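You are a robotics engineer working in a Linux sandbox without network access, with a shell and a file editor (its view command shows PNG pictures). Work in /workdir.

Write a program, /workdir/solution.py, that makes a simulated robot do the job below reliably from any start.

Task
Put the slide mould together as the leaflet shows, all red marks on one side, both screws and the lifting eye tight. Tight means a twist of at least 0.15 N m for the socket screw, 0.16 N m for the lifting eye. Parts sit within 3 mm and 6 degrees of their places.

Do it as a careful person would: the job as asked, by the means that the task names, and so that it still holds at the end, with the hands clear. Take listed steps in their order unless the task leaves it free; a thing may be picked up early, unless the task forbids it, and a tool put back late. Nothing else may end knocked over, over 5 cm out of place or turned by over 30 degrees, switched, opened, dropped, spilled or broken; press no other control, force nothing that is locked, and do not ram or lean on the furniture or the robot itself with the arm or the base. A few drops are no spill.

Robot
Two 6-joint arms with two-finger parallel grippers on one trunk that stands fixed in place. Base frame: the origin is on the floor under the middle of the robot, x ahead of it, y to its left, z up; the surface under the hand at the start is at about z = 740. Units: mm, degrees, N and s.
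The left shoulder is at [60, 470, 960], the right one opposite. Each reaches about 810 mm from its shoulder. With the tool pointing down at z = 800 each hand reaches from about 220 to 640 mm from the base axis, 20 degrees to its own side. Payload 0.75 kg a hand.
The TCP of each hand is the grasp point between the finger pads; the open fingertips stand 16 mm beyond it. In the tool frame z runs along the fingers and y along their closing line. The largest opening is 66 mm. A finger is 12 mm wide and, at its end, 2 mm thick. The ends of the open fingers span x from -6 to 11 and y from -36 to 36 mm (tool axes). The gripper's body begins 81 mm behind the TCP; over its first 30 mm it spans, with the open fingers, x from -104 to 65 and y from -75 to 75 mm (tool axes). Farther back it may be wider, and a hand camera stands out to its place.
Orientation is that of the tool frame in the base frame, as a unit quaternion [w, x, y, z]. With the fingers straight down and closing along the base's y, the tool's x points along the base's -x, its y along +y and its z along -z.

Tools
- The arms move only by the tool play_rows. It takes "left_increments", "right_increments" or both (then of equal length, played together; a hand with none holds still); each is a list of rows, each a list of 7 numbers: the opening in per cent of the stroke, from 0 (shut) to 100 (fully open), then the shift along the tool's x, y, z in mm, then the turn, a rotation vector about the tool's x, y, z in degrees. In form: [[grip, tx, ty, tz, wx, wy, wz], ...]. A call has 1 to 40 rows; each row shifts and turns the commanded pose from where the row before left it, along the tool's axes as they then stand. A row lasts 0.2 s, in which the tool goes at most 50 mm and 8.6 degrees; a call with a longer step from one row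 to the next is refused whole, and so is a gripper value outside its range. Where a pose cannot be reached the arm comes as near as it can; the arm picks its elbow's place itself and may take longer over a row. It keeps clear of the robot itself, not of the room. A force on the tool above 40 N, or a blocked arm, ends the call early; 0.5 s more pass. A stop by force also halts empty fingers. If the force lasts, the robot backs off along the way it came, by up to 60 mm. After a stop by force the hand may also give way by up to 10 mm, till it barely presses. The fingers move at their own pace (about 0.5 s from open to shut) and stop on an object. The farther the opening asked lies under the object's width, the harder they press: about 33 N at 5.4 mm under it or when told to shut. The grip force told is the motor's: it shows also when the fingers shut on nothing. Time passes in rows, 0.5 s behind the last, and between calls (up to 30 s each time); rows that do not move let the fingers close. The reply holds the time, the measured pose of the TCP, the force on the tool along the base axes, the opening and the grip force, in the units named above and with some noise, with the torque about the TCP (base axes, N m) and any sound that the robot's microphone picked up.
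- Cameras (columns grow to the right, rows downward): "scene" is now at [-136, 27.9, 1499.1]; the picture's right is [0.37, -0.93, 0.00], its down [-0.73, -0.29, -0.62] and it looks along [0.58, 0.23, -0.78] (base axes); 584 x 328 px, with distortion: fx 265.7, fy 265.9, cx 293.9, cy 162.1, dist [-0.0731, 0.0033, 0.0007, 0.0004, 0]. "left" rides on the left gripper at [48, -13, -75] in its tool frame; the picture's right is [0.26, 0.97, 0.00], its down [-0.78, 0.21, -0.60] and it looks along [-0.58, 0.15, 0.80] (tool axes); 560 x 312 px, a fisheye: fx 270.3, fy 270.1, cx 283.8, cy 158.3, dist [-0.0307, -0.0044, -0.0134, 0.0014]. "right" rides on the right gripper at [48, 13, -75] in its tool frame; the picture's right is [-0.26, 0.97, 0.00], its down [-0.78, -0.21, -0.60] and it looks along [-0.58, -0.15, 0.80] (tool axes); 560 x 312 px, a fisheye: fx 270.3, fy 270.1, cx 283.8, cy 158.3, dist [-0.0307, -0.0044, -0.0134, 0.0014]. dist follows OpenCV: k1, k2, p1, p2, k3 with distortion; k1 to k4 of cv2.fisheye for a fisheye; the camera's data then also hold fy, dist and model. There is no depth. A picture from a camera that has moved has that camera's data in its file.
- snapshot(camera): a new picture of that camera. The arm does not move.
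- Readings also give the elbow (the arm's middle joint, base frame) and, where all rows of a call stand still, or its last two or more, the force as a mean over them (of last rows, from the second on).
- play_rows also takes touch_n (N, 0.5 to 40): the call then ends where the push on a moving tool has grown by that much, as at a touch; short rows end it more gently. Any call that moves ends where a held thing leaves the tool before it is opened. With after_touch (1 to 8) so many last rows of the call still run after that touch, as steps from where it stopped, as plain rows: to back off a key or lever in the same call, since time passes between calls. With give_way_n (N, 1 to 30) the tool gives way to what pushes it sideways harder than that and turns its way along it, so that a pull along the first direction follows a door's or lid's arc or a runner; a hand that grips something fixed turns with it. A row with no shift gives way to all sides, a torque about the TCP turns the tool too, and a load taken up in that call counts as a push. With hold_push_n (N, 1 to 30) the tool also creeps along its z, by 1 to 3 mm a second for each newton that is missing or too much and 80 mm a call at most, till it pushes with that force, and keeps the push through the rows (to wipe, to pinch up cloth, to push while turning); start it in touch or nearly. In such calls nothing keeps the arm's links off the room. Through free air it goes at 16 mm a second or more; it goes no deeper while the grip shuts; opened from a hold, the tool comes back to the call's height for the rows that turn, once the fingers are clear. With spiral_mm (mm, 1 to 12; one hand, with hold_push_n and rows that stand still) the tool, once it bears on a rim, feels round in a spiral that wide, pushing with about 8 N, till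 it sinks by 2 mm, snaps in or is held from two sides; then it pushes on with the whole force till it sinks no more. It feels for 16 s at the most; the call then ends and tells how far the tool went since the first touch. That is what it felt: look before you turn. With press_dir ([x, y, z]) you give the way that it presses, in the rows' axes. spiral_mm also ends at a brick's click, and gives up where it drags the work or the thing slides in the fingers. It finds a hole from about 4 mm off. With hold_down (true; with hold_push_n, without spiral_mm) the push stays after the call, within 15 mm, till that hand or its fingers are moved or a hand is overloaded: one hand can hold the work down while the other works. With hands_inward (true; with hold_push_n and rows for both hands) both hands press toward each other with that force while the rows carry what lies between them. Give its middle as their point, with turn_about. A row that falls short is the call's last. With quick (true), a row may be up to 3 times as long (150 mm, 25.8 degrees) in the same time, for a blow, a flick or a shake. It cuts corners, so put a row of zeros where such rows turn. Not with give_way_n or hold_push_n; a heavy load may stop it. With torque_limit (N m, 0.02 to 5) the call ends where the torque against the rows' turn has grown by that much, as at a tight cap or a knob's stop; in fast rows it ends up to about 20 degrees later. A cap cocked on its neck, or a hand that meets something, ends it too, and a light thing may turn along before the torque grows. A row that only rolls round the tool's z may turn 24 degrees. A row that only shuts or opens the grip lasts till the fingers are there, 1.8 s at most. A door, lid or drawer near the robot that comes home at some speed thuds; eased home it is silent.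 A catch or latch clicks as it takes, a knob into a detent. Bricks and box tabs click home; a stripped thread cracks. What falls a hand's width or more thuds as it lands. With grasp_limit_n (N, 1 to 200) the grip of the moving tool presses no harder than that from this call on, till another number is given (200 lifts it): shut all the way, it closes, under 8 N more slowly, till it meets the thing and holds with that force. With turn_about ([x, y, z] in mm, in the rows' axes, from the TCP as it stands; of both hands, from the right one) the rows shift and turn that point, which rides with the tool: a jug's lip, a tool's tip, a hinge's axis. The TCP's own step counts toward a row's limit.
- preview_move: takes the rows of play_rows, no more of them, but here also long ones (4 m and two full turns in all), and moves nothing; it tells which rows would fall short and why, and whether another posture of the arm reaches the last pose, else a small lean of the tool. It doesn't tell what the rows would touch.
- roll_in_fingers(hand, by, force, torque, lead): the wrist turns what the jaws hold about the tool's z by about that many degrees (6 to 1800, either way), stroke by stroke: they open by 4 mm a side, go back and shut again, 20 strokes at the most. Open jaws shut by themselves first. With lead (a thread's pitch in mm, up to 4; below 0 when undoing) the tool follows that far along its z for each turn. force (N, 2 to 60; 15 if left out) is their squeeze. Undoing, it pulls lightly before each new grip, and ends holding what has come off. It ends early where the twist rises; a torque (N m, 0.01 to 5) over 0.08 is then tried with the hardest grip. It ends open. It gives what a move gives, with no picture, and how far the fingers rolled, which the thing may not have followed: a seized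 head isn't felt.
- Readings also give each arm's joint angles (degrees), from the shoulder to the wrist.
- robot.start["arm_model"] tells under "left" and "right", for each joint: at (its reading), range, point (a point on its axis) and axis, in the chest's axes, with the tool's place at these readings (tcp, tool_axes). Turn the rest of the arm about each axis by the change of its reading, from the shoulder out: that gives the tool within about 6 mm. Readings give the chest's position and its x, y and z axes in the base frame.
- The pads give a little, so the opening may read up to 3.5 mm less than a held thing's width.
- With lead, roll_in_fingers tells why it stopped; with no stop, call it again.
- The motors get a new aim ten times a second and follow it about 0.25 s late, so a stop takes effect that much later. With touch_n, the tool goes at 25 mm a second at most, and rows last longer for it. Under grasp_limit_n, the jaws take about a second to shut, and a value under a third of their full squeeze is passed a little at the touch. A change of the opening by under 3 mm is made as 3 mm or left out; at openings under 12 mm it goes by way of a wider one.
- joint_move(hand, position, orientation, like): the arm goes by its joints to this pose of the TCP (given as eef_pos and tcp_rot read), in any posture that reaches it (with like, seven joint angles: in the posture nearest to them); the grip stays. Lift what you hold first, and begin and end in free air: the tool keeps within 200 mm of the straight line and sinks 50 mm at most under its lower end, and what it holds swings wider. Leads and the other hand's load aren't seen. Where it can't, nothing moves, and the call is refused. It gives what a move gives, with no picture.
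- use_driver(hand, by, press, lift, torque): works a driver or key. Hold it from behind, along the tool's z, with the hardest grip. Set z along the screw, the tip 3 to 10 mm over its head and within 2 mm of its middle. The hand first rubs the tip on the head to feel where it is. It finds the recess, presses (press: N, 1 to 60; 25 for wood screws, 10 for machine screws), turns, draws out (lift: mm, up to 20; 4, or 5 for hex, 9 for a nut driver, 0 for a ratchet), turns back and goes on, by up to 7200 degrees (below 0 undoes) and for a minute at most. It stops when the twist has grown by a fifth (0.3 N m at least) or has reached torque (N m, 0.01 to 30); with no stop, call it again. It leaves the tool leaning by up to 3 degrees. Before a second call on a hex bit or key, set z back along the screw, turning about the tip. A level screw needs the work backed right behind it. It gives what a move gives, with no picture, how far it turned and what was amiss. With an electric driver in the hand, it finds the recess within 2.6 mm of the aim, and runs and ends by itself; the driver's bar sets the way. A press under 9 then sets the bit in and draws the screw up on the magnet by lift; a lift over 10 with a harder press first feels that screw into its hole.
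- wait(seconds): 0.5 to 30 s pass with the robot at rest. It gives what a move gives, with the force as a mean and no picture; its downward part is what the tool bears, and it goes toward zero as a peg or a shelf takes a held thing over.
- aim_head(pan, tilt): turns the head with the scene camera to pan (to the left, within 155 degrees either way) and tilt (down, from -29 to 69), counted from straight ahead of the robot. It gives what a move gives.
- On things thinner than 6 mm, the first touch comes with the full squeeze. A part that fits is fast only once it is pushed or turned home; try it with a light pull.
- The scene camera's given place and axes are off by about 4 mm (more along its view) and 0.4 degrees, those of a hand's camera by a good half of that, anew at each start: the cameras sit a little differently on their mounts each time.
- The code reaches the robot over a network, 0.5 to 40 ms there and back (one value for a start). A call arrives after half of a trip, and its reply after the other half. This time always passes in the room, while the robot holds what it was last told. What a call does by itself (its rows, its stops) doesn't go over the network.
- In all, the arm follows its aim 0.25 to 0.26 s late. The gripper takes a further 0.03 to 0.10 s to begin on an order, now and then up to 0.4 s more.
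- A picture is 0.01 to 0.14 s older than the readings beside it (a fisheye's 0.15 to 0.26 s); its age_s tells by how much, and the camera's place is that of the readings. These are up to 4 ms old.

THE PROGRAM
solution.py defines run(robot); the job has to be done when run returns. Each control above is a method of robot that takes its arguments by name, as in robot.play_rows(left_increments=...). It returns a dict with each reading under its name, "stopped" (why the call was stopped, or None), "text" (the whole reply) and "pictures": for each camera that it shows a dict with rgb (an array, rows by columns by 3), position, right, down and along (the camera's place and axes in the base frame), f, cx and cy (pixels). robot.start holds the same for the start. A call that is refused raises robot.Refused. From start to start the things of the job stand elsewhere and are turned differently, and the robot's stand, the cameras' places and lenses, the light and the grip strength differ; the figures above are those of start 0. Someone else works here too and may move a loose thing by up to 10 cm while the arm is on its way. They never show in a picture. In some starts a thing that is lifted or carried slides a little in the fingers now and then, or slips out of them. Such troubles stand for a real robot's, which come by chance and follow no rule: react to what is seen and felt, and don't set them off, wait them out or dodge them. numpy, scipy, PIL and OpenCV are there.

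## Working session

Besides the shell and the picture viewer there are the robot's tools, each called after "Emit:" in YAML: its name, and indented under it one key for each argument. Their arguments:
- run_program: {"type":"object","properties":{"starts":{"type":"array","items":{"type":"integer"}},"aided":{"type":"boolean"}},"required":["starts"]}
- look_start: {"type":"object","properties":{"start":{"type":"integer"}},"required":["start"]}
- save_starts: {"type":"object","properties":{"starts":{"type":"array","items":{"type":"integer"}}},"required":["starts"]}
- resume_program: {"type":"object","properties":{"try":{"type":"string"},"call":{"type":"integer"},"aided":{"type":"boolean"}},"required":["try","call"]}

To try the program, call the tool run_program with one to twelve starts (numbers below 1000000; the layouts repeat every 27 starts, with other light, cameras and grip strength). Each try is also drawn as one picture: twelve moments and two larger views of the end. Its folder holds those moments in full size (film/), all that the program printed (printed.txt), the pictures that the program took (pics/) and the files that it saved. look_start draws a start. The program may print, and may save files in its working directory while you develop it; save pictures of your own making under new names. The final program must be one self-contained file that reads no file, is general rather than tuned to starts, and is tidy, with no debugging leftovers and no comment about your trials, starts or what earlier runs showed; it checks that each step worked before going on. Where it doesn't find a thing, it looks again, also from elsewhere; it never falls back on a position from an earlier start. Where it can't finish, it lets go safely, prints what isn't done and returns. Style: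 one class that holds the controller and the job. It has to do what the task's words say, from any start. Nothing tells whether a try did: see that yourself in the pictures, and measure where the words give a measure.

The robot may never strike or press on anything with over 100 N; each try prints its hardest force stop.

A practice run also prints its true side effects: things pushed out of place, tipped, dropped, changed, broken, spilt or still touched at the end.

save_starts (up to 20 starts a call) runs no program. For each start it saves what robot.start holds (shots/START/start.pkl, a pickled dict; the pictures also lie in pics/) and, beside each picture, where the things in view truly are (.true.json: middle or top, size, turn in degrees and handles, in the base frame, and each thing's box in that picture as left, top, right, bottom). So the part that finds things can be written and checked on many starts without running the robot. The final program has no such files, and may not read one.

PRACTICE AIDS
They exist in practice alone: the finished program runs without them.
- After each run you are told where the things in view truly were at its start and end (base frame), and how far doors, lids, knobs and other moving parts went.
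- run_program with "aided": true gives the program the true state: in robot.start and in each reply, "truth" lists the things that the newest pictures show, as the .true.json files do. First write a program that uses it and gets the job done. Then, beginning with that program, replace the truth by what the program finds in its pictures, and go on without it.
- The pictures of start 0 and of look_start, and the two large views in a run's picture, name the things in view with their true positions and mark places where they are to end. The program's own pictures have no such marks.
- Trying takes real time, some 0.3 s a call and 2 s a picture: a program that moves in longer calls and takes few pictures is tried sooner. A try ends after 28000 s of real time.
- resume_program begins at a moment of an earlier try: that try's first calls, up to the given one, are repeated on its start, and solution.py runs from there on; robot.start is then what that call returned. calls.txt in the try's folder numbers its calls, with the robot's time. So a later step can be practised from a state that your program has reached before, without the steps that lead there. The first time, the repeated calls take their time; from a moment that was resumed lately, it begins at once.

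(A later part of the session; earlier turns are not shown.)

```bash
cd /workdir && tail -c +56600 src/f_job.py
```

```text
sum(stops[-4:]) == 4)
            if tight:
                break
        self.grip(arm, strokes.opening)
        self.rise(arm, 45)
        part.place = seat.place @ flat(0, 0, -seat.thread, facing_now - 90 - yaw_of(self.base.pose))
        self.settle(self.base, self.base.pose)
        return tight

    def press(self, part):
        """Pushes a part down with the tips of the shut fingers. Gives how far over its seat it is felt to be then."""
        home = self.base.pose @ part.seat.place
        tools = np.array([pose @ new_grasp((0, 0, 0), 0, lean, 0, 0, depth=0).pose
                          for lean in (0, -15, 15, -30, 30) for pose in spins_of(frame(carry(home, part.kind.crown)))])
        room, offers = self.room(part), []
        for arm in self.arms:
            turns = np.array([np.linalg.norm(step_between(self.tool(arm), tool)[3:]) for tool in tools])
            costs = tool_costs(arm, room, raised_all(tools, 2), finger_points(0), 30)
            costs += turns / 60 + 8 * (1 + tools[:, 2, 2]) + 2 * arm.parked
            offers.append((costs.min(), arm, tools[costs.argmin()]))
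        cost, arm, tool = min(offers, key=lambda offer: offer[0])
        height = (part.pose - home)[2, 3]
        if np.isfinite(cost):
            arm.opening = 0
            self.travel(arm, raised(tool, max(0, height) + 25))
            self.line(arm, raised(tool, max(0, height) + 10), 5)
            self.line(arm, raised(tool, -12), 3, free=False)
            self.log('  pressed', (self.tool(arm) - tool)[:3, 3], self.reading(arm, 'ft_force'))  #D
            height = (self.tool(arm) - tool)[2, 3]
            self.line(arm, raised(tool, height + 10), 4, free=False)
            self.line(arm, raised(tool, height + 45), 10)
            arm.opening = 40
        return height

    def finish(self, part):
        """Sees to it that a part in its seat is home there and tight; else it is stuck, and has to be put in anew."""
        def height():
            if not self.inspect(part, felt=part.name == 'washer'):
                self.uproot(part)
                raise RuntimeError(f'the {part.name} is not in its place')
            ends = part.kind.points if part.kind.large else [(0, 0, 0)]
            return (carry(part.place, ends) - carry(seat.place, ends))[:, 2].max() - 0.7 * part.kind.large

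        seat, felt, part.felt = part.seat, part.felt, False
        gap = 0.0 if felt and seat.thread else height()
        off = step_between(seat.place, part.place)
        if seat.thread:
            tight = gap < 4 and self.tighten(part)
            gap = 0.0 if tight and part.turned / 360 * PITCH > 0.8 * seat.thread else height() + seat.thread
            part.done = tight and gap < 2
            part.stuck = gap > 2 and (part.turned < 360 or not tight)
        else:
            askew = np.hypot(*off[:2]) > 1.6 if part.name == 'washer' else abs(off[1]) + 1.54 * abs(off[5]) > 2.3
            if part.name in ('washer', 'core') and askew:
                gap = np.inf
            elif part.name != 'washer' and (gap > 2 or part.name.endswith('plug')):
                gap = min(self.press(part), height())
            part.done = gap < 2.5 or part.name == 'washer' and not askew
            part.stuck = not part.done
        if part.done:
            part.place = seat.place @ flat(0, 0, -seat.thread, yaw_of(part.place) * seat.spins)
            self.settle(self.base, self.base.pose)
        self.note_done(part, gap)  #D

    # ------------------------------------------------------------ the whole job

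    def hop(self, part, seat):
        """Takes a part one hop toward its seat; tells whether it is seen to be home there."""
        route = next((arm.route for arm in self.arms if arm.part is part), None)
        if not route:
            for thing in [self.base] + [home.on for home in part.homes] + [part.on, part]:
                if thing and thing.pose is None:
                    self.find(thing)
            if part.seat is not seat or part.stuck:
                if part.kind.mass > 0.5:
                    self.survey()
                route = self.plan(part, seat)
                if not self.take(part, route):
                    return False
        if route and route.seat:
            self.put_in(route.arm, route.seat, route.end)
        elif route:
            self.set_down(route.arm, route.end)
        if part.seat is seat:
            self.finish(part)
        return part.done

    def put_aside(self, arm):
        """Puts the held part on the table, where there is room and strength for that."""
        kind, room = arm.part.kind, self.room()
        if headroom(room.near, self.tool(arm) @ arm.hold, kind.points) < 15:
            self.rise(arm, 20)
        tool, out = self.tool(arm), distance_from(arm.root[:3, 3])
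        least = out(tool[None, :3, 3])[0] - 30 if strain(arm, tool, arm.load) > LIFTABLE + 0.3 else 0
        stations = table_stations(kind, room, kind.rests, [distance_from(tool[:3, 3])])
        if carry(arm.route.start, kind.points)[:, 2].min() < TABLE + 2 and kind.large:
            stations.append(new_station([arm.route.start], cost=4))
        offers = [(cost + station.cost, pose) for station in stations if out(station.poses[:1, :3, 3])[0] > least
                  for cost, pose in zip(grasp_costs(arm, room, station.poses, arm.grasp, None, True), station.poses)]
        cost, pose = min(offers, key=lambda offer: offer[0], default=(np.inf, None))
        if np.isfinite(cost):
            self.set_down(arm, pose)

    def recover(self):
        """After a mishap, empties the hands if that can be done well, and lifts them clear."""
        for arm in self.arms:
            if arm.part:
                arm.load = load_of(arm.part.kind, arm.hold)
                self.check_grip(arm)
                self.put_aside(arm)
            elif not arm.parked and clearance(arm, self.room(), self.tool(arm)[None], bulk(arm))[0] < 45:
                self.grip(arm, max(arm.opening, min(STROKE, self.reading(arm, 'opening') + 6)))
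                self.rise(arm, 50)

    def persist(self, step, *details):
        """Repeats a step, with a recovery after each mishap, till it tells that it is done."""
        trouble = None
        for _ in range(TRIES):
            try:
                if trouble:
                    self.recover()
                trouble = None
                if step(*details):
                    return
            except (RuntimeError, self.robot.Refused) as error:
                trouble = error
                self.log('TROUBLE', trouble)  #D
        raise RuntimeError(trouble or 'a part could not be put in its place')

    def assemble(self, name, seat):
        """Brings the nearest part of that name into its seat, by as many hops and tries as it takes."""
        def remoteness(part):
            return min(np.linalg.norm((part.pose - arm.root)[:2, 3]) for arm in self.arms) if part.pose is not None else 999

        self.persist(self.hop, min((thing for thing in self.things if thing.name == name and not thing.done), key=remoteness), seat)

    def fetch_early(self, part):
        """Moves a part to a free place if it lies on another, or if the grown mould would bar the way to it.

        Tells whether all is well."""
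        if part.pose is None and part.last is None:
            return True
        if part.pose is None:
            self.find(part)
        kind, left = part.kind, self.arms[0].root[:3, 3]
        top = new_body(SHAPES['top plate'], self.base.pose @ dict(STEPS)['top plate'].place)
        rooms = self.room(part), new_room(self.standing(part) + [top], self.wall, self.clutter)
        places = table_stations(kind, rooms[1], kind.rests[:1], [distance_from(left, least=430)])
        places = [pose for place in places if place.cost < 2 for pose in place.poses]
        if not places:
            return True
        stations = [new_station(spins_of(part.pose) if kind.round else [part.pose]), new_station(places)]
        now, later = (min(best_routes(kind, self.arms, room, stations), key=lambda route: route.cost, default=None)
                      for room in rooms)
        if not now or later and later.cost < now.cost + 12 and not part.on:
            return True
        self.note_route(part, now)  #D
        if self.take(part, now):
            self.set_down(now.arm, now.end)
        return False

    def get_ready(self):
        self.call('aim_head', pan=5, tilt=55)
        self.survey()
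        self.calibrate_arms()
        self.survey()
        leftmost = max(carry(thing.pose, thing.kind.points)[:, 1].max() for thing in self.standing())
        self.area = (*TABLE_AREA[:3], leftmost - 20)
        found = [self.locate(thing) for thing in self.things[:8] if thing.pose is None]
        self.chart()
        if all(found):
            self.offside |= cv2.dilate(self.clutter.astype(np.uint8), disc(8)) > 0
        self.ready = True
        self.note_world()  #D
        for name in ('bush', 'eye'):
            self.persist(self.fetch_early, self.thing(name))

    def leave_off(self):
        """Lets go of whatever is held, and takes both hands clear."""
        for attempt in range(4):
            try:
                for arm in self.arms:
                    if arm.part and attempt:
                        self.lay_down(arm)
                self.recover()
                if not any(arm.part for arm in self.arms):
                    for arm in self.arms:
                        self.park(arm)
                    return
            except (RuntimeError, self.robot.Refused) as trouble:
                print(f'While taking the hands clear: {trouble}.')

    def run(self):
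        steps = list(STEPS)
        try:
            self.get_ready()
            while steps:
                self.assemble(*steps[0])
                steps.pop(0)
            print('The mould is put together.')
        except (RuntimeError, self.robot.Refused) as trouble:
            print(f'Stopped: {trouble}. Not done: {", ".join(name for name, _ in steps)}.')
        self.leave_off()


def run(robot):
    MouldJob(robot).run()
```

```bash
cd /workdir && cat src/e_plan.py | head -c 29900
```

```text
# ---------------------------------------------------------------- parts and how to hold them

PAD = 3.5
TIPS = np.array([(-1.4, 0, 16), (8.7, 0, 16)])
HOVER = 72.0
HOP_COST = 7.0
HAND_CORNERS = np.array([(x, side * y, z) for side in (1, -1) for x, y, z in (
    (16, 75, -81), (-16, 75, -81), (61, 18, -85), (56, 0, -72), (38, 45, -81), (-45, 45, -95), (-104, 25, -99),
    (-104, 25, -122))])
WRIST = np.vstack([lifted(circle(0, 0, 52, 8), z) for z in (-135, -160)])


def finger_points(opening):
    """Points on the outside of both fingers, in the tool frame."""
    blade = [(x, opening / 2 + y, 16 - up) for up in (0, 3, 7, 13, 22, 36, 58)
             for x in np.linspace(-1.4 - 0.35 * up, 8.7 + 0.19 * up, 3 + up // 12) for y in (0, 1 + 0.42 * up)]
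    knuckle = [(x, opening / 2 + 25, z) for x, z in ((28, -50), (0, -60), (-33, -70))]
    return np.vstack([np.array(blade + knuckle) * (1, side, 1) for side in (1, -1)])


def body_points():
    """Points on the gripper's body, camera and wrist, in the tool frame."""
    rail = [(x, y, z) for x in (-18, 18) for y in np.linspace(-76, 76, 9) for z in (-80, -110)]
    tail = [(x, y, np.interp(x, (-105, -45, -18), (-97, -93, -80))) for x in np.linspace(-105, -30, 5) for y in (-27, 0, 27)]
    camera = [(x, y, z) for x, z in ((42, -72), (58, -71), (66, -88), (75, -130)) for y in (-30, 0, 30)]
    return np.vstack([HAND_CORNERS, rail, tail, camera] + [lifted(circle(0, 0, 50, 8), z) for z in (-160, -220)])


def new_grasp(point, azimuth, lean, width, floor=None, play=14, cost=0.0, depth=4.0, resting=False, firm=False):
    """A pose of the tool in a part's frame: the pads meet at point, or with their tips at the height floor.

    The tool leans about its closing line. play is how much wider than the part the jaws open.
    resting: the tips stand on what the part lies on. firm: a thread can be started with it.
    held is the tool's pose once the part hangs in the fingers."""
    axes = turn(Z * azimuth) @ turn(-Y * lean) @ DOWN
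    pose = frame(np.array(point, float) - axes @ (PAD, 0, 16 - depth), axes)
    if floor is not None:
        pose = raised(pose, floor - carry(pose, TIPS)[:, 2].min())
    opening = min(STROKE, width + play)
    return Record(pose=pose, held=pose, width=width, opening=opening, cost=cost, resting=resting, firm=firm, rough=False,
                  short=max(0, -(floor or 0)), middle=np.array([PAD, 0, 16 - depth]),
                  fingers=np.vstack([finger_points(opening), finger_points(width)[::3]]),
                  snug=finger_points(width + 4))


def upright_grasps(point, width, floor, scale, most, azimuths=(0,), cost=0.0, leans=None, **options):
    """Grasps from above with leans up to most; the risk of a lean grows with its square over scale."""
    return [new_grasp((*point, 0), azimuth, lean, width, floor, cost=cost + (lean / scale) ** 2, **options)
            for azimuth in azimuths for lean in leans or range(-most, most + 1, 6)]


def lying_grasps(height, width, azimuths=(0,), leans=(50, 56, 62, 76, 90, 110, 124, 130), cost=30.0, sides=(1, -1), **options):
    """Grasps across a part that lies on its side."""
    return [new_grasp((0, 0, height), azimuth, lean * side, width, cost=cost, **options)
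            for azimuth in azimuths for lean in leans for side in sides]


def rough(grasps):
    """The same grasps, marked as too unsure to put a part into its seat with."""
    return [Record(**{**vars(grasp), 'rough': True}) for grasp in grasps]


def off_centre(grasps, aside, cost):
    """The same grasps with the jaws set aside along their closing line, so that they draw the part to them as they shut."""
    return [Record(**{**vars(grasp), 'pose': grasp.pose @ frame(aside * Y), 'cost': grasp.cost + cost}) for grasp in grasps]


def wall_grasps(side):
    """Grasps on a long wall of the cavity plate, whose weight will wedge it askew between the fingers.

    The best are set askew from the start; the others keep the hand farther in over the plate."""
    wall = frame((3.5, 43.7 * side, 13))
    askew = shifted(wall, 1.5 * side * Y) @ frame(axes=turn(Z * 6 * side) @ turn(-X * 7 * side)) @ inverse(wall)
    droop = wall @ frame(axes=turn(-X * 2 * side)) @ inverse(wall)
    grasps = []
    for grasp, wide in zip(*(upright_grasps(wall[:2, 3], 34.5, 1, 5, 18, (0, 180), play=play) for play in (14, 32))):
        pose = askew @ grasp.pose
        grasp.pose = raised(pose, 0.6 - carry(pose, grasp.fingers)[:, 2].min())
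        grasp.held = wide.held = droop @ grasp.pose
        grasp.cost += 2 * (pose[0, 0] < 0)
        grasps += [grasp] + off_centre([wide], -12 * side * np.sign(pose[1, 1]), 6 + 2 * (pose[0, 0] < 0))
    return grasps


def on_side(height, angle, middle):
    """The pose on the table of a part that lies on its side."""
    return frame((0, 0, height), turn(X * angle)) @ frame((0, 0, -middle))


def make_kinds():
    """Each kind of part: its colour, mass, grasps, and the ways in which it can rest on the table or perch on an edge."""
    kinds = {}

    def add(name, colour, grasps=(), rests=(np.eye(4),), round_=False, mass=0.0):
        shape = SHAPES[name]
        points = np.vstack([solid.points for solid in shape.solids])
        kinds[name] = Record(name=name, shape=shape, colour=colour, grasps=grasps, rests=rests, round=round_,
                             mass=mass, marks=[marks_of(shape, colour, rest) for rest in rests],
                             points=points, middle=(points.min(0) + points.max(0)) / 2, large=np.ptp(points[:, 0]) > 100,
                             rim=np.vstack([points, shape.edges[::4, :3]]), crown=Z * points[:, 2].max(),
                             perches=(), decks=(), sure=0.5, plain=0.3)

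    both, upright = (0, 180), np.eye(4)
    add('base', 'grey')
    add('rack', 'any')
    across = upright_grasps((-5, 0), 52, 1.2, 7, 30, both)
    add('insert', 'light', across + off_centre(across, 4.5, 6) + off_centre(across, -4.5, 6)
        + upright_grasps((-65.4, 0), 17.3, 1.5, 14, 30, (90, 270), 12, play=10), mass=0.15)
    add('core', 'yellow', upright_grasps((0, 0), 42, 3, 9, 24, both, play=17)
        + rough(upright_grasps((0, 0), 42, 1.5, 9, 0, both, leans=(-48, -42, -36, -30, 30, 36, 42, 48), play=17))
        + upright_grasps((0, 0), 42, 1.5, 9, 0, both, 40, (-36, -30, 30, 36), play=17), mass=0.68)
    add('top plate', 'light', upright_grasps((3, 0), 56, 13.5, 8, 24, both), mass=1.08)
    add('cavity plate', 'light', wall_grasps(1) + wall_grasps(-1), mass=1.39)
    add('pin', 'any', upright_grasps((0, 0), 12, 40, 9, 42) + rough(lying_grasps(36, 12, depth=2)),
        (upright, on_side(6, 90, 30)), True)
    add('screw', 'dark', upright_grasps((0, 0), 13, 45.5, 8, 30, firm=True) + lying_grasps(49, 13, depth=2),
        (upright, on_side(5.4, 86.8, 25)), True)
    add('washer', 'grey', upright_grasps((0, 0), 16, -2.5, 8, 30) + upright_grasps((0, 0), 16, 0, 2.5, 24, cost=2, resting=True),
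        round_=True)
    for name, colour, width in (('size plug', 'yellow', 18), ('date plug', 'red', 14)):
        add(name, colour, upright_grasps((0, 0), width, 6.2, 7, 24, cost=1) + upright_grasps((0, 0), width, 2, 9, 30)
            + rough(lying_grasps(7, width, depth=2)), (upright, on_side(width / 2, 90, 5)), True)
    add('bush', 'dark', upright_grasps((0, 0), 24, 14, 10, 60) + rough(lying_grasps(19, 24)),
        (upright, on_side(12, 90, 15), on_side(12.75, 180, 12.75)), True)
    fallen = on_side(8, 101, 26)
    add('eye', 'grey', upright_grasps((0, 0), 20, 11, 8, 24, both, play=10, resting=True, firm=True)
        + upright_grasps((0, 0), 7.6, 37, 12, 30, both, 9, play=22, firm=True)
        + lying_grasps(33, 36, (270,), range(51, 152, 10), 0, (1,), depth=5)
        + lying_grasps(33, 36, (90,), range(51, 152, 10), 0, (-1,), depth=5), (fallen,))
    further = rough(upright_grasps((0, 0.6), 50, 1.5, 14, 0, both, 8, (-55, -48, -36, 0, 36, 48, 55), play=16))
    for angle in range(-15, 200, 15):
        tube = carry(fallen, (13.2 * np.cos(np.radians(angle)), 0, 33 + 13.2 * np.sin(np.radians(angle))))
        further += upright_grasps(tube[:2], 9.4, max(0.5, tube[2] - 5), 10, 0, (90 - angle, 270 - angle), 3,
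                                  (-24, -12, 0, 12, 24, 34, 41, 45, 49), play=14, resting=tube[2] < 6)
    for grasp in further:
        grasp.pose = grasp.held = inverse(fallen) @ grasp.pose
    kinds['eye'].grasps += further

    for kind in kinds.values():
        kind.slack = (2, 1, 2, 4, 5, 2) if kind.large else (2, 1, 2, 1, 3, 0)
    kinds['eye'].slack, kinds['washer'].slack = (2, 1, 0.7, 4, 2, 3), (2, 1, 0.3, 0.5, 1, 0)
    for name, decks in (('rack', [22]), ('insert', [9]), ('base', [25]), ('cavity plate', [26]), ('top plate', [12, 30])):
        kinds[name].decks = decks
    for name in ('base', 'cavity plate', 'top plate'):
        height = kinds[name].decks[0]
        kinds[name].marks[0].append(('red', 0.3, lifted(np.linspace((-76, -54), (-44, -54), 8), height)))
    kinds['base'].marks[0].append(('light', -0.3, kinds['base'].marks[0][0][2][:20]))
    kinds['cavity plate'].marks[0].append(('grey', -0.4, lifted(np.linspace((-50, 0), (50, 0), 10), 20)))
    kinds['cavity plate'].crown = np.array([0, 44, 26])
    kinds['core'].crown[0] = DOME[0]
    kinds['core'].plain = 0.15
    kinds['eye'].sure, kinds['base'].sure = 0.4, 0.42
    ring, hole, rim = (carry(fallen, np.insert(circle(0, 33, radius, 16), 1, 0, 1)) for radius in (14, 5, 24))
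    stem = carry(fallen, [(0, 0, 2), (0, 0, 5), (0, 0, 8), (-7, 0, 13), (7, 0, 13)])
    beside = np.vstack([rim[:11], rim[14:], carry(fallen, [(-11, 0, 2), (11, 0, 2), (0, 0, -6)])])
    kinds['eye'].marks = [[('grey', 0.65, ring), ('grey', 0.35, stem), ('grey', -0.2, hole), ('grey', -0.4, beside),
                           ('grey', -0.6, lifted(circle(0, 0, 37), 4))]]
    kinds['eye'].perches = (on_side(5.3, 79, 33),)
    kinds['eye'].marks.append([('grey', weight, carry(kinds['eye'].perches[0] @ inverse(fallen), points))
                               for weight, points in ((0.8, stem), (-0.8, beside[-3:]))])
    kinds['washer'].marks[0][0] = ('grey', 1.0, lifted(circle(0, 0, 6.1), 1.6))
    kinds['washer'].marks[0].append(('grey', -0.3, lifted(circle(0, 0, 1.5, 5), 0)))
    kinds['rack'].marks = [[('dark', 0.2, np.array([(25, 0, 22), (75, 0, 22)]))]]
    return kinds


def new_seat(x, y, z, entry, short=0.0, spins=False, tight=False, thread=0.0):
    """A part's place on the base. It first meets the rim entry above that place, and is let go short above it.

    spins: it may face any way. tight: the jaws have little room. thread: how far it is screwed in from there."""
    return Record(place=frame((x, y, z)), entry=entry, short=short, spins=spins, tight=tight, thread=thread)


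KINDS = make_kinds()
BODY_POINTS = body_points()
RACKED = ([('pin', (x, 50, 4)) for x in (-75, -25, 25, 75)] + [('screw', (x, 0, 4)) for x in (-75, -25)]
          + [('washer', (x, -52, 30)) for x in (-75, -25)] + [('size plug', (25, -50, 22)), ('date plug', (75, -50, 22))])
STEPS = ([('insert', new_seat(0, 0, 25, 8)), ('size plug', new_seat(-49, 0, 25, 9, 4, True)),
          ('date plug', new_seat(18, 0, 25, 9, 4, True))]
         + [('pin', new_seat(x, y, 5, 20, 0, True)) for x, y in PIN_HOLES]
         + [('cavity plate', new_seat(0, 0, 25, 43, 6)), ('core', new_seat(0, 0, 42, 6.5, tight=True)),
            ('top plate', new_seat(0, 0, 51, 17)), ('eye', new_seat(*EYE_HOLE, 57.5, 5.5, 0, True, thread=5.5)),
            ('bush', new_seat(*BUSH_HOLE, 52, 11, 0, True))]
         + [('washer', new_seat(x, y, 63, 0, 0.7, True)) for x, y in SCREW_HOLES]
         + [('screw', new_seat(x, y, 24, 40.6, 0, True, thread=4.4)) for x, y in SCREW_HOLES])
EYE_STAND = new_seat(*BUSH_HOLE, 52, 11, 0, True)

# ---------------------------------------------------------------- room

CELL = 2.0
MAP_X, MAP_Y = np.arange(0, 900, CELL), np.arange(-700, 850, CELL)
SWEEP = [np.array([x, y, TABLE]) for x in (290, 520) for y in (-250, -50, 150, 350)]


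def disc(diameter):
    cells = 2 * int(round(diameter / CELL / 2)) + 1
    return cv2.getStructuringElement(cv2.MORPH_ELLIPSE, (cells, cells))


def cells_of(points):
    return (np.clip(np.round((points[..., 0] - MAP_X[0]) / CELL), 0, len(MAP_X) - 1).astype(int),
            np.clip(np.round((points[..., 1] - MAP_Y[0]) / CELL), 0, len(MAP_Y) - 1).astype(int))


def outline_of(points):
    return cv2.convexHull(np.c_[cells_of(points)[::-1]].astype(np.int32))


def table_map(view, known):
    """What the scene picture shows besides the table and known bodies: wide areas, and all that needs a wide berth."""
    strange = sample(view, view.colours['any'] * uncovered(view, known), grid(MAP_X, MAP_Y, TABLE + 4)) > 0.5
    strange = strange.astype(np.uint8)
    for body in known:
        cv2.fillConvexPoly(strange, outline_of(carry(body.pose, body.kind.points)), 0)
    wide = cv2.morphologyEx(cv2.morphologyEx(strange, cv2.MORPH_CLOSE, disc(8)), cv2.MORPH_OPEN, disc(56))
    front = cv2.dilate(wide * (MAP_X < 270)[:, None], disc(8)) > 0
    strange[front & ~np.roll(front, -16, 0)] = 0
    return wide > 0, strange > 0


def back_wall(wide):
    """Heights over the table of the leaflets, which lean back from where the bare table ends."""
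    bare = ~wide & (MAP_X > TRUNK_FRONT)[:, None]
    behind = wide & (MAP_X > 530)[:, None] & (np.cumsum(bare, 0) * CELL > 60)
    behind = cv2.morphologyEx(np.maximum.accumulate(behind, 0).astype(np.uint8), cv2.MORPH_OPEN, np.ones((1, 61)))
    return np.minimum(270, np.cumsum(behind, 0) * CELL * 1.7 + 10 * behind)


def heights_of(bodies, wall):
    """A height map of the leaflets and some bodies."""
    tops = (TABLE + wall).astype(np.float32)
    for body in bodies:
        for solid in body.shape.solids:
            points = carry(body.pose, solid.points)
            layer = np.zeros_like(tops)
            cv2.fillConvexPoly(layer, outline_of(points), points[:, 2].max())
            np.maximum(tops, layer, out=tops)
    return tops


def new_room(bodies, wall, clutter):
    """Height maps of all that stands about, grown a little (near), more (wide) and much (far).

    free tells how far each place is from anything, known or not."""
    tops = heights_of(bodies, wall)
    taken = (tops > TABLE + 0.5) | (cv2.dilate(clutter.astype(np.uint8), np.ones((31, 31))) > 0)
    return Record(near=cv2.dilate(tops, disc(4)), wide=cv2.dilate(tops, disc(12)), far=cv2.dilate(tops, np.ones((21, 21))),
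                  free=cv2.distanceTransform((~taken).astype(np.uint8), cv2.DIST_L2, 3).clip(0, 500) * CELL)


def headroom(tops, poses, points):
    """For each pose, how high the lowest of the points is over a height map."""
    there = spread_over(poses, points)
    return (there[..., 2] - tops[cells_of(there)]).min(-1)


def trunk_gap(arm, poses, points):
    """For each pose of the tool, how far the hand and the points keep from the trunk, truly and as the robot reckons."""
    gaps = np.full(len(poses), 50.0)
    near = (poses[:, 0, 3] < TRUNK_FRONT + 220) & (poses[:, 2, 3] < TRUNK_TOP + 100)
    if near.any():
        there = spread_over(np.array([poses[near], as_read(arm, poses[near])]), np.vstack([points, HAND_CORNERS, WRIST]))
        true, read = np.maximum(there[..., 0] - TRUNK_FRONT, there[..., 2] - TRUNK_TOP).min(-1)
        gaps[near] = np.minimum(true + 4, read)
    return gaps


def clearance(arm, room, poses, points):
    """For each pose of the tool, how far the hand and the points keep from all that stands about."""
    return np.minimum(headroom(room.wide, poses, np.vstack([points, BODY_POINTS])), trunk_gap(arm, poses, points) + 4)


def posture_costs(arm, tools):
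    """How awkward each pose of the tool is for an arm; infinite where it is out of reach."""
    joints, spare = solve(arm, tools)
    cost = (4 * ramp(spare, 30, 6) + 20 * ramp(spare, 6, -2) + 3 * ramp(joints[..., 4], 35, 15) + 3 * ramp(np.abs(joints[..., 3]), 70, 160)
            + np.abs(joints[..., 5]) / 180 + 3 * ramp(np.abs(joints[..., 5]), 145, 165))
    good = (spare > 0) & (joints[..., 4] > 15) & (joints[..., 4] < 119) & (np.abs(joints[..., [3, 5]]) < 165).all(-1)
    return np.where(good, cost, np.inf)


def tool_costs(arm, room, tools, fingers, rise, tight=False):
    """The risk of having the tool at each of many poses, from which it must be able to rise."""
    costs = np.where(tools[:, 2, 2] < -0.4, posture_costs(arm, tools), np.inf)
    reached = np.flatnonzero(np.isfinite(costs))
    tools = tools[reached]
    sunk = -headroom(room.near, tools, fingers) - (6 if tight else 0)
    gap, trunk = headroom(room.wide, tools, BODY_POINTS), trunk_gap(arm, tools, fingers[::2])
    bad = (spread_over(tools, fingers)[..., 2].min(-1) < TABLE - 0.6) | (sunk > 4.5) | (gap < -3)
    bad |= (solve(arm, raised_all(tools, rise))[1] < 3) | (trunk < 0)
    extra = (4 * np.clip(sunk - 0.6, 0, None) + 2 * (headroom(room.wide, tools, fingers) < -0.6)
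             + 3 * np.clip(5 - gap, 0, None) + 2 * (headroom(room.far, tools, BODY_POINTS) < 10)
             + 3 * ramp(trunk, 16, 6) + 10 * ramp(trunk, 6, 0))
    costs[reached] += np.where(bad, np.inf, extra)
    return costs


def grasp_costs(arm, room, poses, grasp, seat, putting):
    """The risk of taking or putting a part with a grasp at each of many poses, on the table or in a seat."""
    if putting and seat and (grasp.rough or seat.thread and not grasp.firm):
        return np.full(len(poses), np.inf)
    tools = poses @ (grasp.held if putting else grasp.pose)
    tools[:, 2, 3] += max(seat.short if seat else 0, grasp.short) if putting else 0
    tight = bool(seat and seat.tight)
    costs = tool_costs(arm, room, tools, grasp.snug if tight else grasp.fingers, lift_from(seat), tight)
    return costs + 6 * ramp(solve(arm, tools)[1], 25, 6) if putting and seat else costs


def lift_from(seat):
    """How far a part is lifted straight up from its seat, or from the table."""
    return max(45, seat.entry + 25 if seat else 0)


def spins_of(pose, step=15):
    return np.array([pose @ flat(0, 0, 0, angle) for angle in range(0, 360, step)])


def new_station(poses, seat=None, cost=0.0):
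    """A place for a part, with all the poses that are as good as each other there."""
    return Record(poses=np.array(poses), seat=seat, cost=cost)


def table_stations(kind, room, rests, remotenesses, spacing=30):
    """Free places on the table where a part can be put down on its way: the best by each measure of remoteness."""
    places = grid(np.arange(240, 560, spacing / 2), np.arange(-400, 640, spacing / 2), TABLE).reshape(-1, 3)
    free = room.free[cells_of(places)]
    narrow = np.ptp(kind.points[:, 1]) / 2
    places, free = places[free > narrow + 7], free[free > narrow + 7]
    chosen, left = [], np.ones(len(places), bool)
    for remoteness in remotenesses:
        most = len(chosen) + 12600 / spacing ** 2
        for index in np.argsort(remoteness(places) - 1.5 * np.minimum(free, narrow + 40)):
            if len(chosen) < most and left[index]:
                chosen.append(places[index])
                left &= np.linalg.norm(places - places[index], axis=1) > spacing - 2
    stations = []
    for rest in rests:
        spinning = kind.round and abs(rest[2, 2]) > 0.9
        for place in chosen:
            for yaw in [0] if spinning else range(0, 360, 15):
                pose = flat(*place, yaw) @ rest
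                gap = room.free[cells_of(carry(pose, kind.rim))].min()
                if gap > 6:
                    poses = spins_of(pose, 15 if spinning else 90) if kind.round else [pose]
                    stations.append(new_station(poses, cost=4 * ramp(gap, 35, 6)))
    return stations


def distance_from(*points, least=0):
    """A measure of remoteness: how far places are from the farthest of some points, or least if that is more."""
    return lambda places: np.max([np.linalg.norm(places[:, :2] - point[:2], axis=1) for point in points], 0).clip(least)


def stations_for(kind, pose, arms, room, spacing):
    """Where a part may be put down: between the arms, or a plate near where it lies; the core by the left arm, too."""
    left, right = (arm.root[:3, 3] for arm in arms)
    if kind.name.endswith('plate'):
        return table_stations(kind, room, kind.rests, [distance_from(pose[:3, 3])], spacing)
    further = [distance_from(left, right + 140 * Y), distance_from(left, least=380)] if kind.name == 'core' else []
    rests = kind.rests[:1 if pose[2, 2] > 0.9 else 2]
    return table_stations(kind, room, rests, [distance_from(left, right, least=450), *further], spacing)


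def load_of(kind, hold):
    return Record(place=carry(hold, kind.middle), mass=kind.mass)


def slides_of(room, rim):
    """The shifts over the table for which a part with this rim has room."""
    shifts = np.array([[turn(Z * angle) @ X * length for length in range(10, 160, 10)] for angle in range(0, 360, 15)])
    gaps = room.free[cells_of(shifts[:, :, None] + rim)].min(-1)
    return shifts[np.minimum.accumulate(gaps, 1) >= min(6, room.free[cells_of(rim)].min())]


def best_slide(arm, room, tool):
    """The shift over the table that best eases the lifting of the part which the tool has just gripped."""
    shifts = np.vstack([0 * Z, slides_of(room, carry(tool @ arm.hold, arm.part.kind.rim))])
    tools = np.array([shifted(tool, shift) for shift in shifts])
    costs = np.maximum(strain(arm, tools, arm.load), LIFTABLE - 0.7) + np.linalg.norm(shifts, axis=1) / 500
    costs[1:] += tool_costs(arm, room, tools[1:], arm.grasp.snug, 45) / 30
    return shifts[costs.argmin()]


def slide_relief(kind, room, station, arm):
    """About how much strain (N m) sliding a part from a station can take off an arm's shoulder."""
    pose = station.poses[0]
    inward = unit((arm.root - pose)[:3, 3] * (1, 1, 0))
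    return 0 if station.seat else 0.02 * np.max(slides_of(room, carry(pose, kind.rim)) @ inward, initial=0)


def best_routes(kind, arms, room, stations):
    """For each arm and grasp that can take a part at the first station, the first hop on its least risky way to the last."""
    options = [(arm, number, grasp) for arm in arms for number, grasp in enumerate(kind.grasps)]
    costs = np.full((len(stations), len(options)), np.inf)
    choice = np.zeros(costs.shape, int)
    groups = {}
    for index, station in enumerate(stations):
        groups.setdefault((index > 0, id(station.seat), len(station.poses)), []).append(index)
    for members in groups.values():
        poses = np.concatenate([stations[index].poses for index in members])
        for column, (arm, _, grasp) in enumerate(options):
            table = grasp_costs(arm, room, poses, grasp, stations[members[0]].seat, members[0] > 0)
            table = table.reshape(len(members), -1)
            costs[members, column], choice[members, column] = table.min(1), table.argmin(1)
    fee = np.array([HOP_COST + grasp.cost for _, _, grasp in options])
    leaving = costs.copy()
    leaving[1:, [grasp.short > 0 for _, _, grasp in options]] = np.inf
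    relief = {arm.name: slide_relief(kind, room, stations[0], arm) for arm in arms}
    for column, (arm, _, grasp) in enumerate(options if kind.mass > 0.5 else []):
        tools = np.array([station.poses[index] for station, index in zip(stations, choice[:, column])]) @ grasp.held
        torques = strain(arm, tools, load_of(kind, inverse(grasp.held)))
        torques[0] -= relief[arm.name]
        leaving[:, column] += 5 * ramp(torques, LIFTABLE - 1, LIFTABLE) + 50 * ramp(torques, LIFTABLE, LIFTABLE + 2)
    remaining = np.full(len(stations), np.inf)
    for _ in range(5):
        remaining[0], remaining[-1] = np.inf, 0
        arrivals = costs + (remaining + [station.cost for station in stations])[:, None]
        totals = leaving + fee + arrivals.min(0)
        remaining = totals.min(1)
    return [Record(arm=arm, number=number, grasp=grasp, cost=totals[0, column], seat=stations[end].seat,
                   start=stations[0].poses[choice[0, column]], end=stations[end].poses[choice[end, column]])
            for column, ((arm, number, grasp), end) in enumerate(zip(options, arrivals.argmin(0)))
            if np.isfinite(totals[0, column])]


# ---------------------------------------------------------------- ways through the air


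def bulk(arm):
    """Points, in the tool frame, on the fingers and on what they hold."""
    held = [carry(arm.hold, arm.part.kind.points[::1 + len(arm.part.kind.points) // 200])] if arm.part else []
    return np.vstack([finger_points(arm.opening_read if arm.part else arm.opening)[::2]] + held)


def way_to(arm, room, start, end):
    """Joint angles for a way from one pose of the tool to another: up, across and down again."""
    points = bulk(arm)
    far = np.linalg.norm((start - end)[:2, 3]) > 130
    heavy = bool(arm.load and arm.load.mass > 0.5)
    wanted = 35 if arm.part and arm.part.kind.large else 14
    best = None
    for level in (80, 110, 140, 180, 230) if far else (0, 40, 80, 110, 140, 180):
        ends = [within_reach(arm, raised(pose, max(0, TABLE + level - carry(pose, points)[:, 2].min())), 8)
                if carry(pose, points)[:, 2].min() < TABLE + level - 3 else pose for pose in (start, end)]
        joints, spare = solve(arm, np.array(ends), 5)
        if spare.min() < 0:
            continue
        change = joints[1] - joints[0]
        count = int(np.abs(change * (1, 1, 1, 0.7, 0.7, 0.6)).max() / (2.2 if heavy else 3.6)) + 2
        share = (0.5 - 0.5 * np.cos(np.linspace(0, np.pi, count + 1)))[1:, None]
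        for lead in (0, 1, -1):
            across = joints[0] + change * (share + lead * share * (1 - share) * (1, -1, -1, 0, -1, 0))
            gaps = clearance(arm, room, np.array(ends + [pose_at(arm, angles) for angles in across]), points)
            gap = min(gaps[2:].min() - min(wanted, gaps[:2].min() - 4), 0) - 0.01 * max(0, wanted - gaps[:2].min()) * far
            if best is None or gap > best[0]:
                best = gap, ends, across
        if best[0] == 0:
            break
    if best is None:
        raise RuntimeError(f'the {arm.name} arm cannot reach there')
    _, ends, across = best
    up = [joint_path(arm, straight(arm, start, ends[0], 18))] if ends[0] is not start else []
    down = [joint_path(arm, straight(arm, ends[1], end, 18))] if ends[1] is not end else []
    return np.vstack(up + [across] + down)


def longest_run(costs, most):
    """First and last index of the cheapest stretch of finite costs, at most so long; longer is much better."""
    best = (np.inf, 0, 0)
    for first in range(len(costs)):
        for last in range(first + 3, min(len(costs), first + most + 1)):
            stretch = costs[first:last + 1]
            best = min(best, (stretch.max() / 2 + stretch.mean() + 90 / (last - first), first, last))
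    return best


def strokes_at(arm, room, foot, eye):
    """Poses of the tool, ten degrees apart and clockwise, for a stroke on a screw or the eye that starts at foot.

    They are at the height for its last turns; fall is how much higher they are for its first.
    On a screw the closing line stays level. The eye's round bar lets the tool roll about a leaning axis."""
    radial = heading(foot - arm.root[:3, 3])
    opening, best = (48 if eye else 19), None
    for lean in range(0, 37, 6) if eye else range(-36, 37, 6):
        if eye:
            leaning = turn(Z * radial) @ turn(-Y * lean) @ DOWN
            turns = [leaning @ turn(Z * roll) for roll in range(-180, 181, 10)]
            poses = np.array([frame(foot + 41.5 * Z - axes @ (2.5, 0, 6), axes) for axes in turns])
        else:
            hold = new_grasp((0, 0, 0), 0, lean, 13, 42.2).pose
            poses = np.array([flat(*foot, radial - angle) @ hold for angle in range(-180, 181, 10)])
        cost, first, last = longest_run(tool_costs(arm, room, poses, finger_points(opening), 20), 19 if eye else 15)
        if eye and last - first < 19:
            continue
        if np.isfinite(cost) and (best is None or cost + (lean / 9) ** 2 < best.cost):
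            best = Record(arm=arm, cost=cost + (lean / 9) ** 2, poses=poses[first:last + 1], opening=opening, lean=lean,
                          width=7.6 if eye else 13, fall=4.5 * eye)
    return best


def first_stroke(arm, room, start, foot):
    """Joint angles that turn a firmly held part clockwise about its own upright axis, as far as there is room."""
    poses = np.array([flat(*foot, -angle) @ frame(-foot) @ start for angle in range(0, 181, 10)])
    joints, spare = solve(arm, poses)
    good = (spare > 4) & (headroom(room.near, poses, BODY_POINTS) > 2) & (np.abs(joints[:, 5] - joints[0, 5]) < 200)
    good &= np.abs(joints[:, 5] - arm.zeros[5]) < 167
    return joints[:max(1, np.argmin(np.r_[good, False]))]


def way_back(arm, start, poses):
    """Joint angles that take the open fingers back along a stroke, to its first pose."""
    joints = joint_path(arm, poses)
    here = joint_path(arm, [start])[0]
    nearest = np.abs(joints[:, 5] - here[5]).argmin()
    count = int(np.abs(joints[nearest] - here).max() / 8) + 1
    middle = carry(poses[nearest], (PAD, 0, 12))
    lead_in = [pose_at(arm, here + (joints[nearest] - here) * (index + 1) / count) for index in range(count)]
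    lead_in = [shifted(pose, middle - carry(pose, (PAD, 0, 12))) for pose in lead_in[:-1]]
    return np.vstack(([joint_path(arm, lead_in)] if lead_in else []) + [joints[nearest::-1]])


def sweep_of(arm, start, end):
    """By how many degrees the tool has turned clockwise, seen from above, between two sets of joint angles."""
    headings = [heading(pose_at(arm, start + (end - start) * share)[:3, 1]) for share in np.linspace(0, 1, 6)]
    return -sum((b - a + 180) % 360 - 180 for a, b in zip(headings, headings[1:]))
```

```bash
cd /workdir && cat src/e_plan.py | tail -c +29900; cat src/b_shapes.py
```

```text
def finger_shape(opening):
    """Both fingers in the tool frame at a given opening; they show by their outline."""
    blade = [(8.17, 0, 15.6), (-1.85, 0, 15.85), (8.17, 1, 15.6), (-1.85, 1, 15.85),
             (19, 4.6, -42), (20, 25.5, -42), (-22.1, 5.5, -42), (-22.1, 20, -42)]
    knuckle = [(18.47 + 8.72 * np.cos(a), y, -50.1 + 9.27 * np.sin(a))
               for a in np.arange(24) * np.pi / 12 for y in (5, 25.3)]
    root = [(-22.1, 5.5, -42), (-22.1, 20, -42), (-33.7, 8.7, -75), (-33.7, 20, -75),
            (19, 25.5, -75), (19, 6, -75), (19, 25.5, -55), (19, 6, -55)]
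    pieces = [(np.array(piece) + (0.5, opening / 2, 0.25)) * (1, side, 1)
              for side in (1, -1) for piece in (blade, knuckle, root)]

    def outline(eye):
        ahead = unit(-eye)
        across = unit(np.cross(ahead, Y))
        rows = []
        for index in (0, 1, 3, 4):
            piece = pieces[index]
            image = (piece - eye) / ((piece - eye) @ ahead)[:, None]
            hull = piece[ConvexHull(np.c_[image @ across, image @ np.cross(ahead, across)]).vertices]
            for a, b in zip(hull, np.roll(hull, -1, 0)):
                count = max(1, int(np.linalg.norm(b - a) / 1.5))
                points = a + (b - a) * ((np.arange(count) + 0.5) / count)[:, None]
                keep = points[:, 0] > (17 if index in (1, 4) else -99)
                for other, solid in enumerate(shape.solids):
                    if other != index:
                        keep &= ~blocked(eye, eye + 4 * (points - eye), solid.planes, 0.7)
                rows.append(np.c_[points, np.tile(np.r_[unit(b - a), -1], (count, 1))][keep])
        return np.vstack(rows)

    shape = new_shape(outline)
    shape.solids = [solid_of(piece) for piece in pieces]
    return shape


def eye_shape(stem=11.0, collar=4.3, centre=33.0, major=14.0, minor=3.85, wide=10.0, thin=3.7):
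    """The lifting eye: stem along z from 0 up, ring in the x-z plane."""
    angles = np.radians(np.arange(-55, 236, 10))
    spine = np.c_[major * np.cos(angles), 0 * angles, centre + major * np.sin(angles)]
    along = np.c_[-np.sin(angles), 0 * angles, np.cos(angles)]

    def outline(eye):
        side = minor * unit(np.cross(along, eye - spine))
        return np.vstack([np.c_[spine + sign * side, along, np.zeros(len(side))] for sign in (-1, 1)])

    shape = new_shape(outline)
    add_rod(shape, 0, 0, thin, 0, stem, top=False, foot='under')
    add_rod(shape, 0, 0, wide, stem, stem + collar, foot='under')
    corners = 0.8 * minor * np.vstack([np.eye(3), -np.eye(3)])
    shape.solids += [solid_of(np.vstack([a + corners, b + corners])) for a, b in zip(spine[:-4:4], spine[4::4])]
    return shape


def dome_outline(eye):
    """The outline of the dome on the core."""
    eye = (eye - DOME) / DOME_RADII
    across = unit(np.cross(eye, Z + 0.01 * Y))
    ring = circle(0, 0, np.sqrt(max(0.01, 1 - 1 / (eye @ eye))), 56) @ [across, np.cross(unit(eye), across)]
    points = (ring + eye / (eye @ eye)) * DOME_RADII + DOME
    return np.c_[points, unit(np.cross(eye, ring) * DOME_RADII), np.zeros(len(ring))][points[:, 2] > 9]


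def sole(half, count=72):
    """A smooth closed outline, mirrored about x, through points from the toe to the heel."""
    half = np.array(half, float)
    points = np.vstack([half, (half * (1, -1))[-2::-1]])
    run = np.r_[0, np.cumsum(np.linalg.norm(np.diff(points, axis=0), axis=1))]
    return CubicSpline(run, points, bc_type='periodic')(np.arange(count) * run[-1] / count)


def plate_shape(height, pin_radius, screw_radius, solid=True):
    shape = new_shape()
    add_block(shape, box(-115, 115, -60, 60), 0, height, solid=solid)
    for x, y in PIN_HOLES:
        add_ring(shape, x, y, height, pin_radius, shade=1)
    for x, y in SCREW_HOLES:
        add_ring(shape, x, y, height, screw_radius, shade=1)
    add_line(shape, box(-80, -40.2, -57.8, -50.1), height, 'mark', 3)
    return shape


def make_shapes():
    """Every part has its origin in the middle of its underside, and +x toward the toe."""
    shapes = {name: new_shape() for name in ('insert', 'core', 'rack', 'pin', 'screw', 'washer', 'size plug',
                                             'date plug', 'bush')}
    shapes['base'] = base = plate_shape(25, 5.9, 3.7)
    for x in (-20, 52):
        add_rod(base, x, 0, 2.9, 25, 31, top=False)

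    shapes['cavity plate'] = cavity = plate_shape(26, 6.5, 4.2, solid=False)
    hollow = sole([(76, 0), (71.3, 15), (58, 25.9), (35, 30.6), (5, 27.9), (-25, 23.6), (-50, 23.5),
                   (-65, 20.5), (-74.2, 11), (-76, 0)])
    add_line(cavity, hollow, 26, 'mark', 99, 1)
    for outline in (box(-89, -76, -7.5, 7.5), box(76, 89, -7.5, 7.5)):
        add_line(cavity, outline, 26, 'mark', 2.5)
    x, y = np.abs(cavity.edges[:, :2].T)
    cavity.edges = cavity.edges[(x < 70) | (x > 77) | (y > 8.5)]
    for side in (-1, 1):
        add_solid(cavity, box(-115, 115, 30.6, 60) * (1, side), 0, 26)
        add_solid(cavity, np.array([(-115, 23.6), (-25, 23.6), (20, 30.6), (-115, 31)]) * (1, side), 0, 26)
        add_solid(cavity, box(76, 115, -31, 31) * (side, 1), 0, 19)
        add_solid(cavity, box(89, 115, -31, 31) * (side, 1), 0, 26)

    shapes['top plate'] = top = plate_shape(12, 6.5, 4.25)
    add_ring(top, *BUSH_HOLE, 12, 6.25, shade=1)
    add_ring(top, *EYE_HOLE, 12, 3.8, shade=1)
    add_block(top, box(-17, 53, -28, 28), 12, 30)

    insert = shapes['insert']
    outline = sole([(75, 0), (70.1, 15), (58, 26.3), (35, 29.7), (5, 27.4), (-25, 22.7), (-50, 22.7),
                    (-65, 19.6), (-73.5, 11), (-75, 0)])
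    add_line(insert, outline, 9, 'top', 99)
    add_line(insert, outline[::2], 0, 'foot', 99)
    for x, radius in ((-49, 9.2), (-20, 3.1), (18, 7.2), (52, 3.1)):
        add_ring(insert, x, 0, 9, radius, shade=1)
    add_solid(insert, outline[::3][outline[::3, 0] > -26], 0, 9)
    add_solid(insert, outline[::3][outline[::3, 0] < -15], 0, 9)

    core = shapes['core']
    core.outline = dome_outline
    outline = sole([(71.3, 0), (64.5, 12.6), (55.5, 19.1), (35, 23.4), (5, 21.4), (-25, 17.3), (-50, 16.3),
                    (-61, 14.6), (-68.1, 8.3), (-66.1, 0)])
    add_line(core, outline, 9, 'top', 99)
    add_line(core, outline[::2], 0, 'foot', 99)
    core.edges = core.edges[np.abs(core.edges[:, 1]) > 7]
    first = len(core.edges)
    add_block(core, box(-88, 88, -6.4, 6.4), 2.5, 9, 2.5)
    core.edges = core.edges[(np.arange(len(core.edges)) < first) | (np.abs(core.edges[:, 0]) > 70)]
    add_solid(core, outline[::3][outline[::3, 0] > -26], 0, 9)
    add_solid(core, outline[::3][outline[::3, 0] < -15], 0, 9)
    ball = np.vstack([lifted(circle(0, 0, np.sqrt(1 - u * u), 10), u) for u in (-0.2, 0.3, 0.7, 0.98)])
    core.solids.append(solid_of(ball * DOME_RADII + DOME))

    rack = shapes['rack']
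    add_block(rack, box(-105, 105, -80, 80), 0, 22, 6)
    add_ring(rack, 25, 0, 22, 6.25, shade=1)
    add_ring(rack, 75, 0, 22, 4.15, shade=1)
    for x in (-75, -25):
        add_block(rack, box(x - 3.5, x + 3.5, -72, -32), 22, 30, 4)

    add_rod(shapes['pin'], 0, 0, 5.95, 0, 56, top=False, foot=None)
    add_rod(shapes['pin'], 0, 0, 5.95, 56, 63, 3.5, foot=None)
    add_ring(shapes['pin'], 0, 0, 0, 5.4, 'foot')
    add_rod(shapes['screw'], 0, 0, 3.95, 0, 45, top=False)
    add_rod(shapes['screw'], 0, 0, 6.4, 45, 53)
    add_rod(shapes['washer'], 0, 0, 8, 0, 1.6, foot=None)
    shapes['washer'].rods.clear()
    add_ring(shapes['washer'], 0, 0, 1.6, 4.3)
    add_rod(shapes['size plug'], 0, 0, 8.95, 0, 10)
    add_rod(shapes['date plug'], 0, 0, 6.95, 0, 10)
    add_rod(shapes['bush'], 0, 0, 5.95, 0, 11, top=False)
    add_rod(shapes['bush'], 0, 0, 11.95, 11, 25.5)
    shapes['eye'] = eye_shape()
    shapes['grey of the eye'] = eye_shape(10.8, 5.0, 33.0, 13.8, 3.45, 9.0, 3.3)
    return shapes


TABLE = 740.0
TRUNK_FRONT, TRUNK_TOP = 179.0, 844.0
PIN_HOLES = [(-100, -43), (-100, 43), (100, -43), (100, 43)]
SCREW_HOLES = [(0, -46), (0, 46)]
BUSH_HOLE, EYE_HOLE = (-45, 0), (85, 0)
DOME, DOME_RADII = np.array([18.2, 0, 12.3]), np.array([27.1, 20.1, 14.9])
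SHAPES = make_shapes()
```

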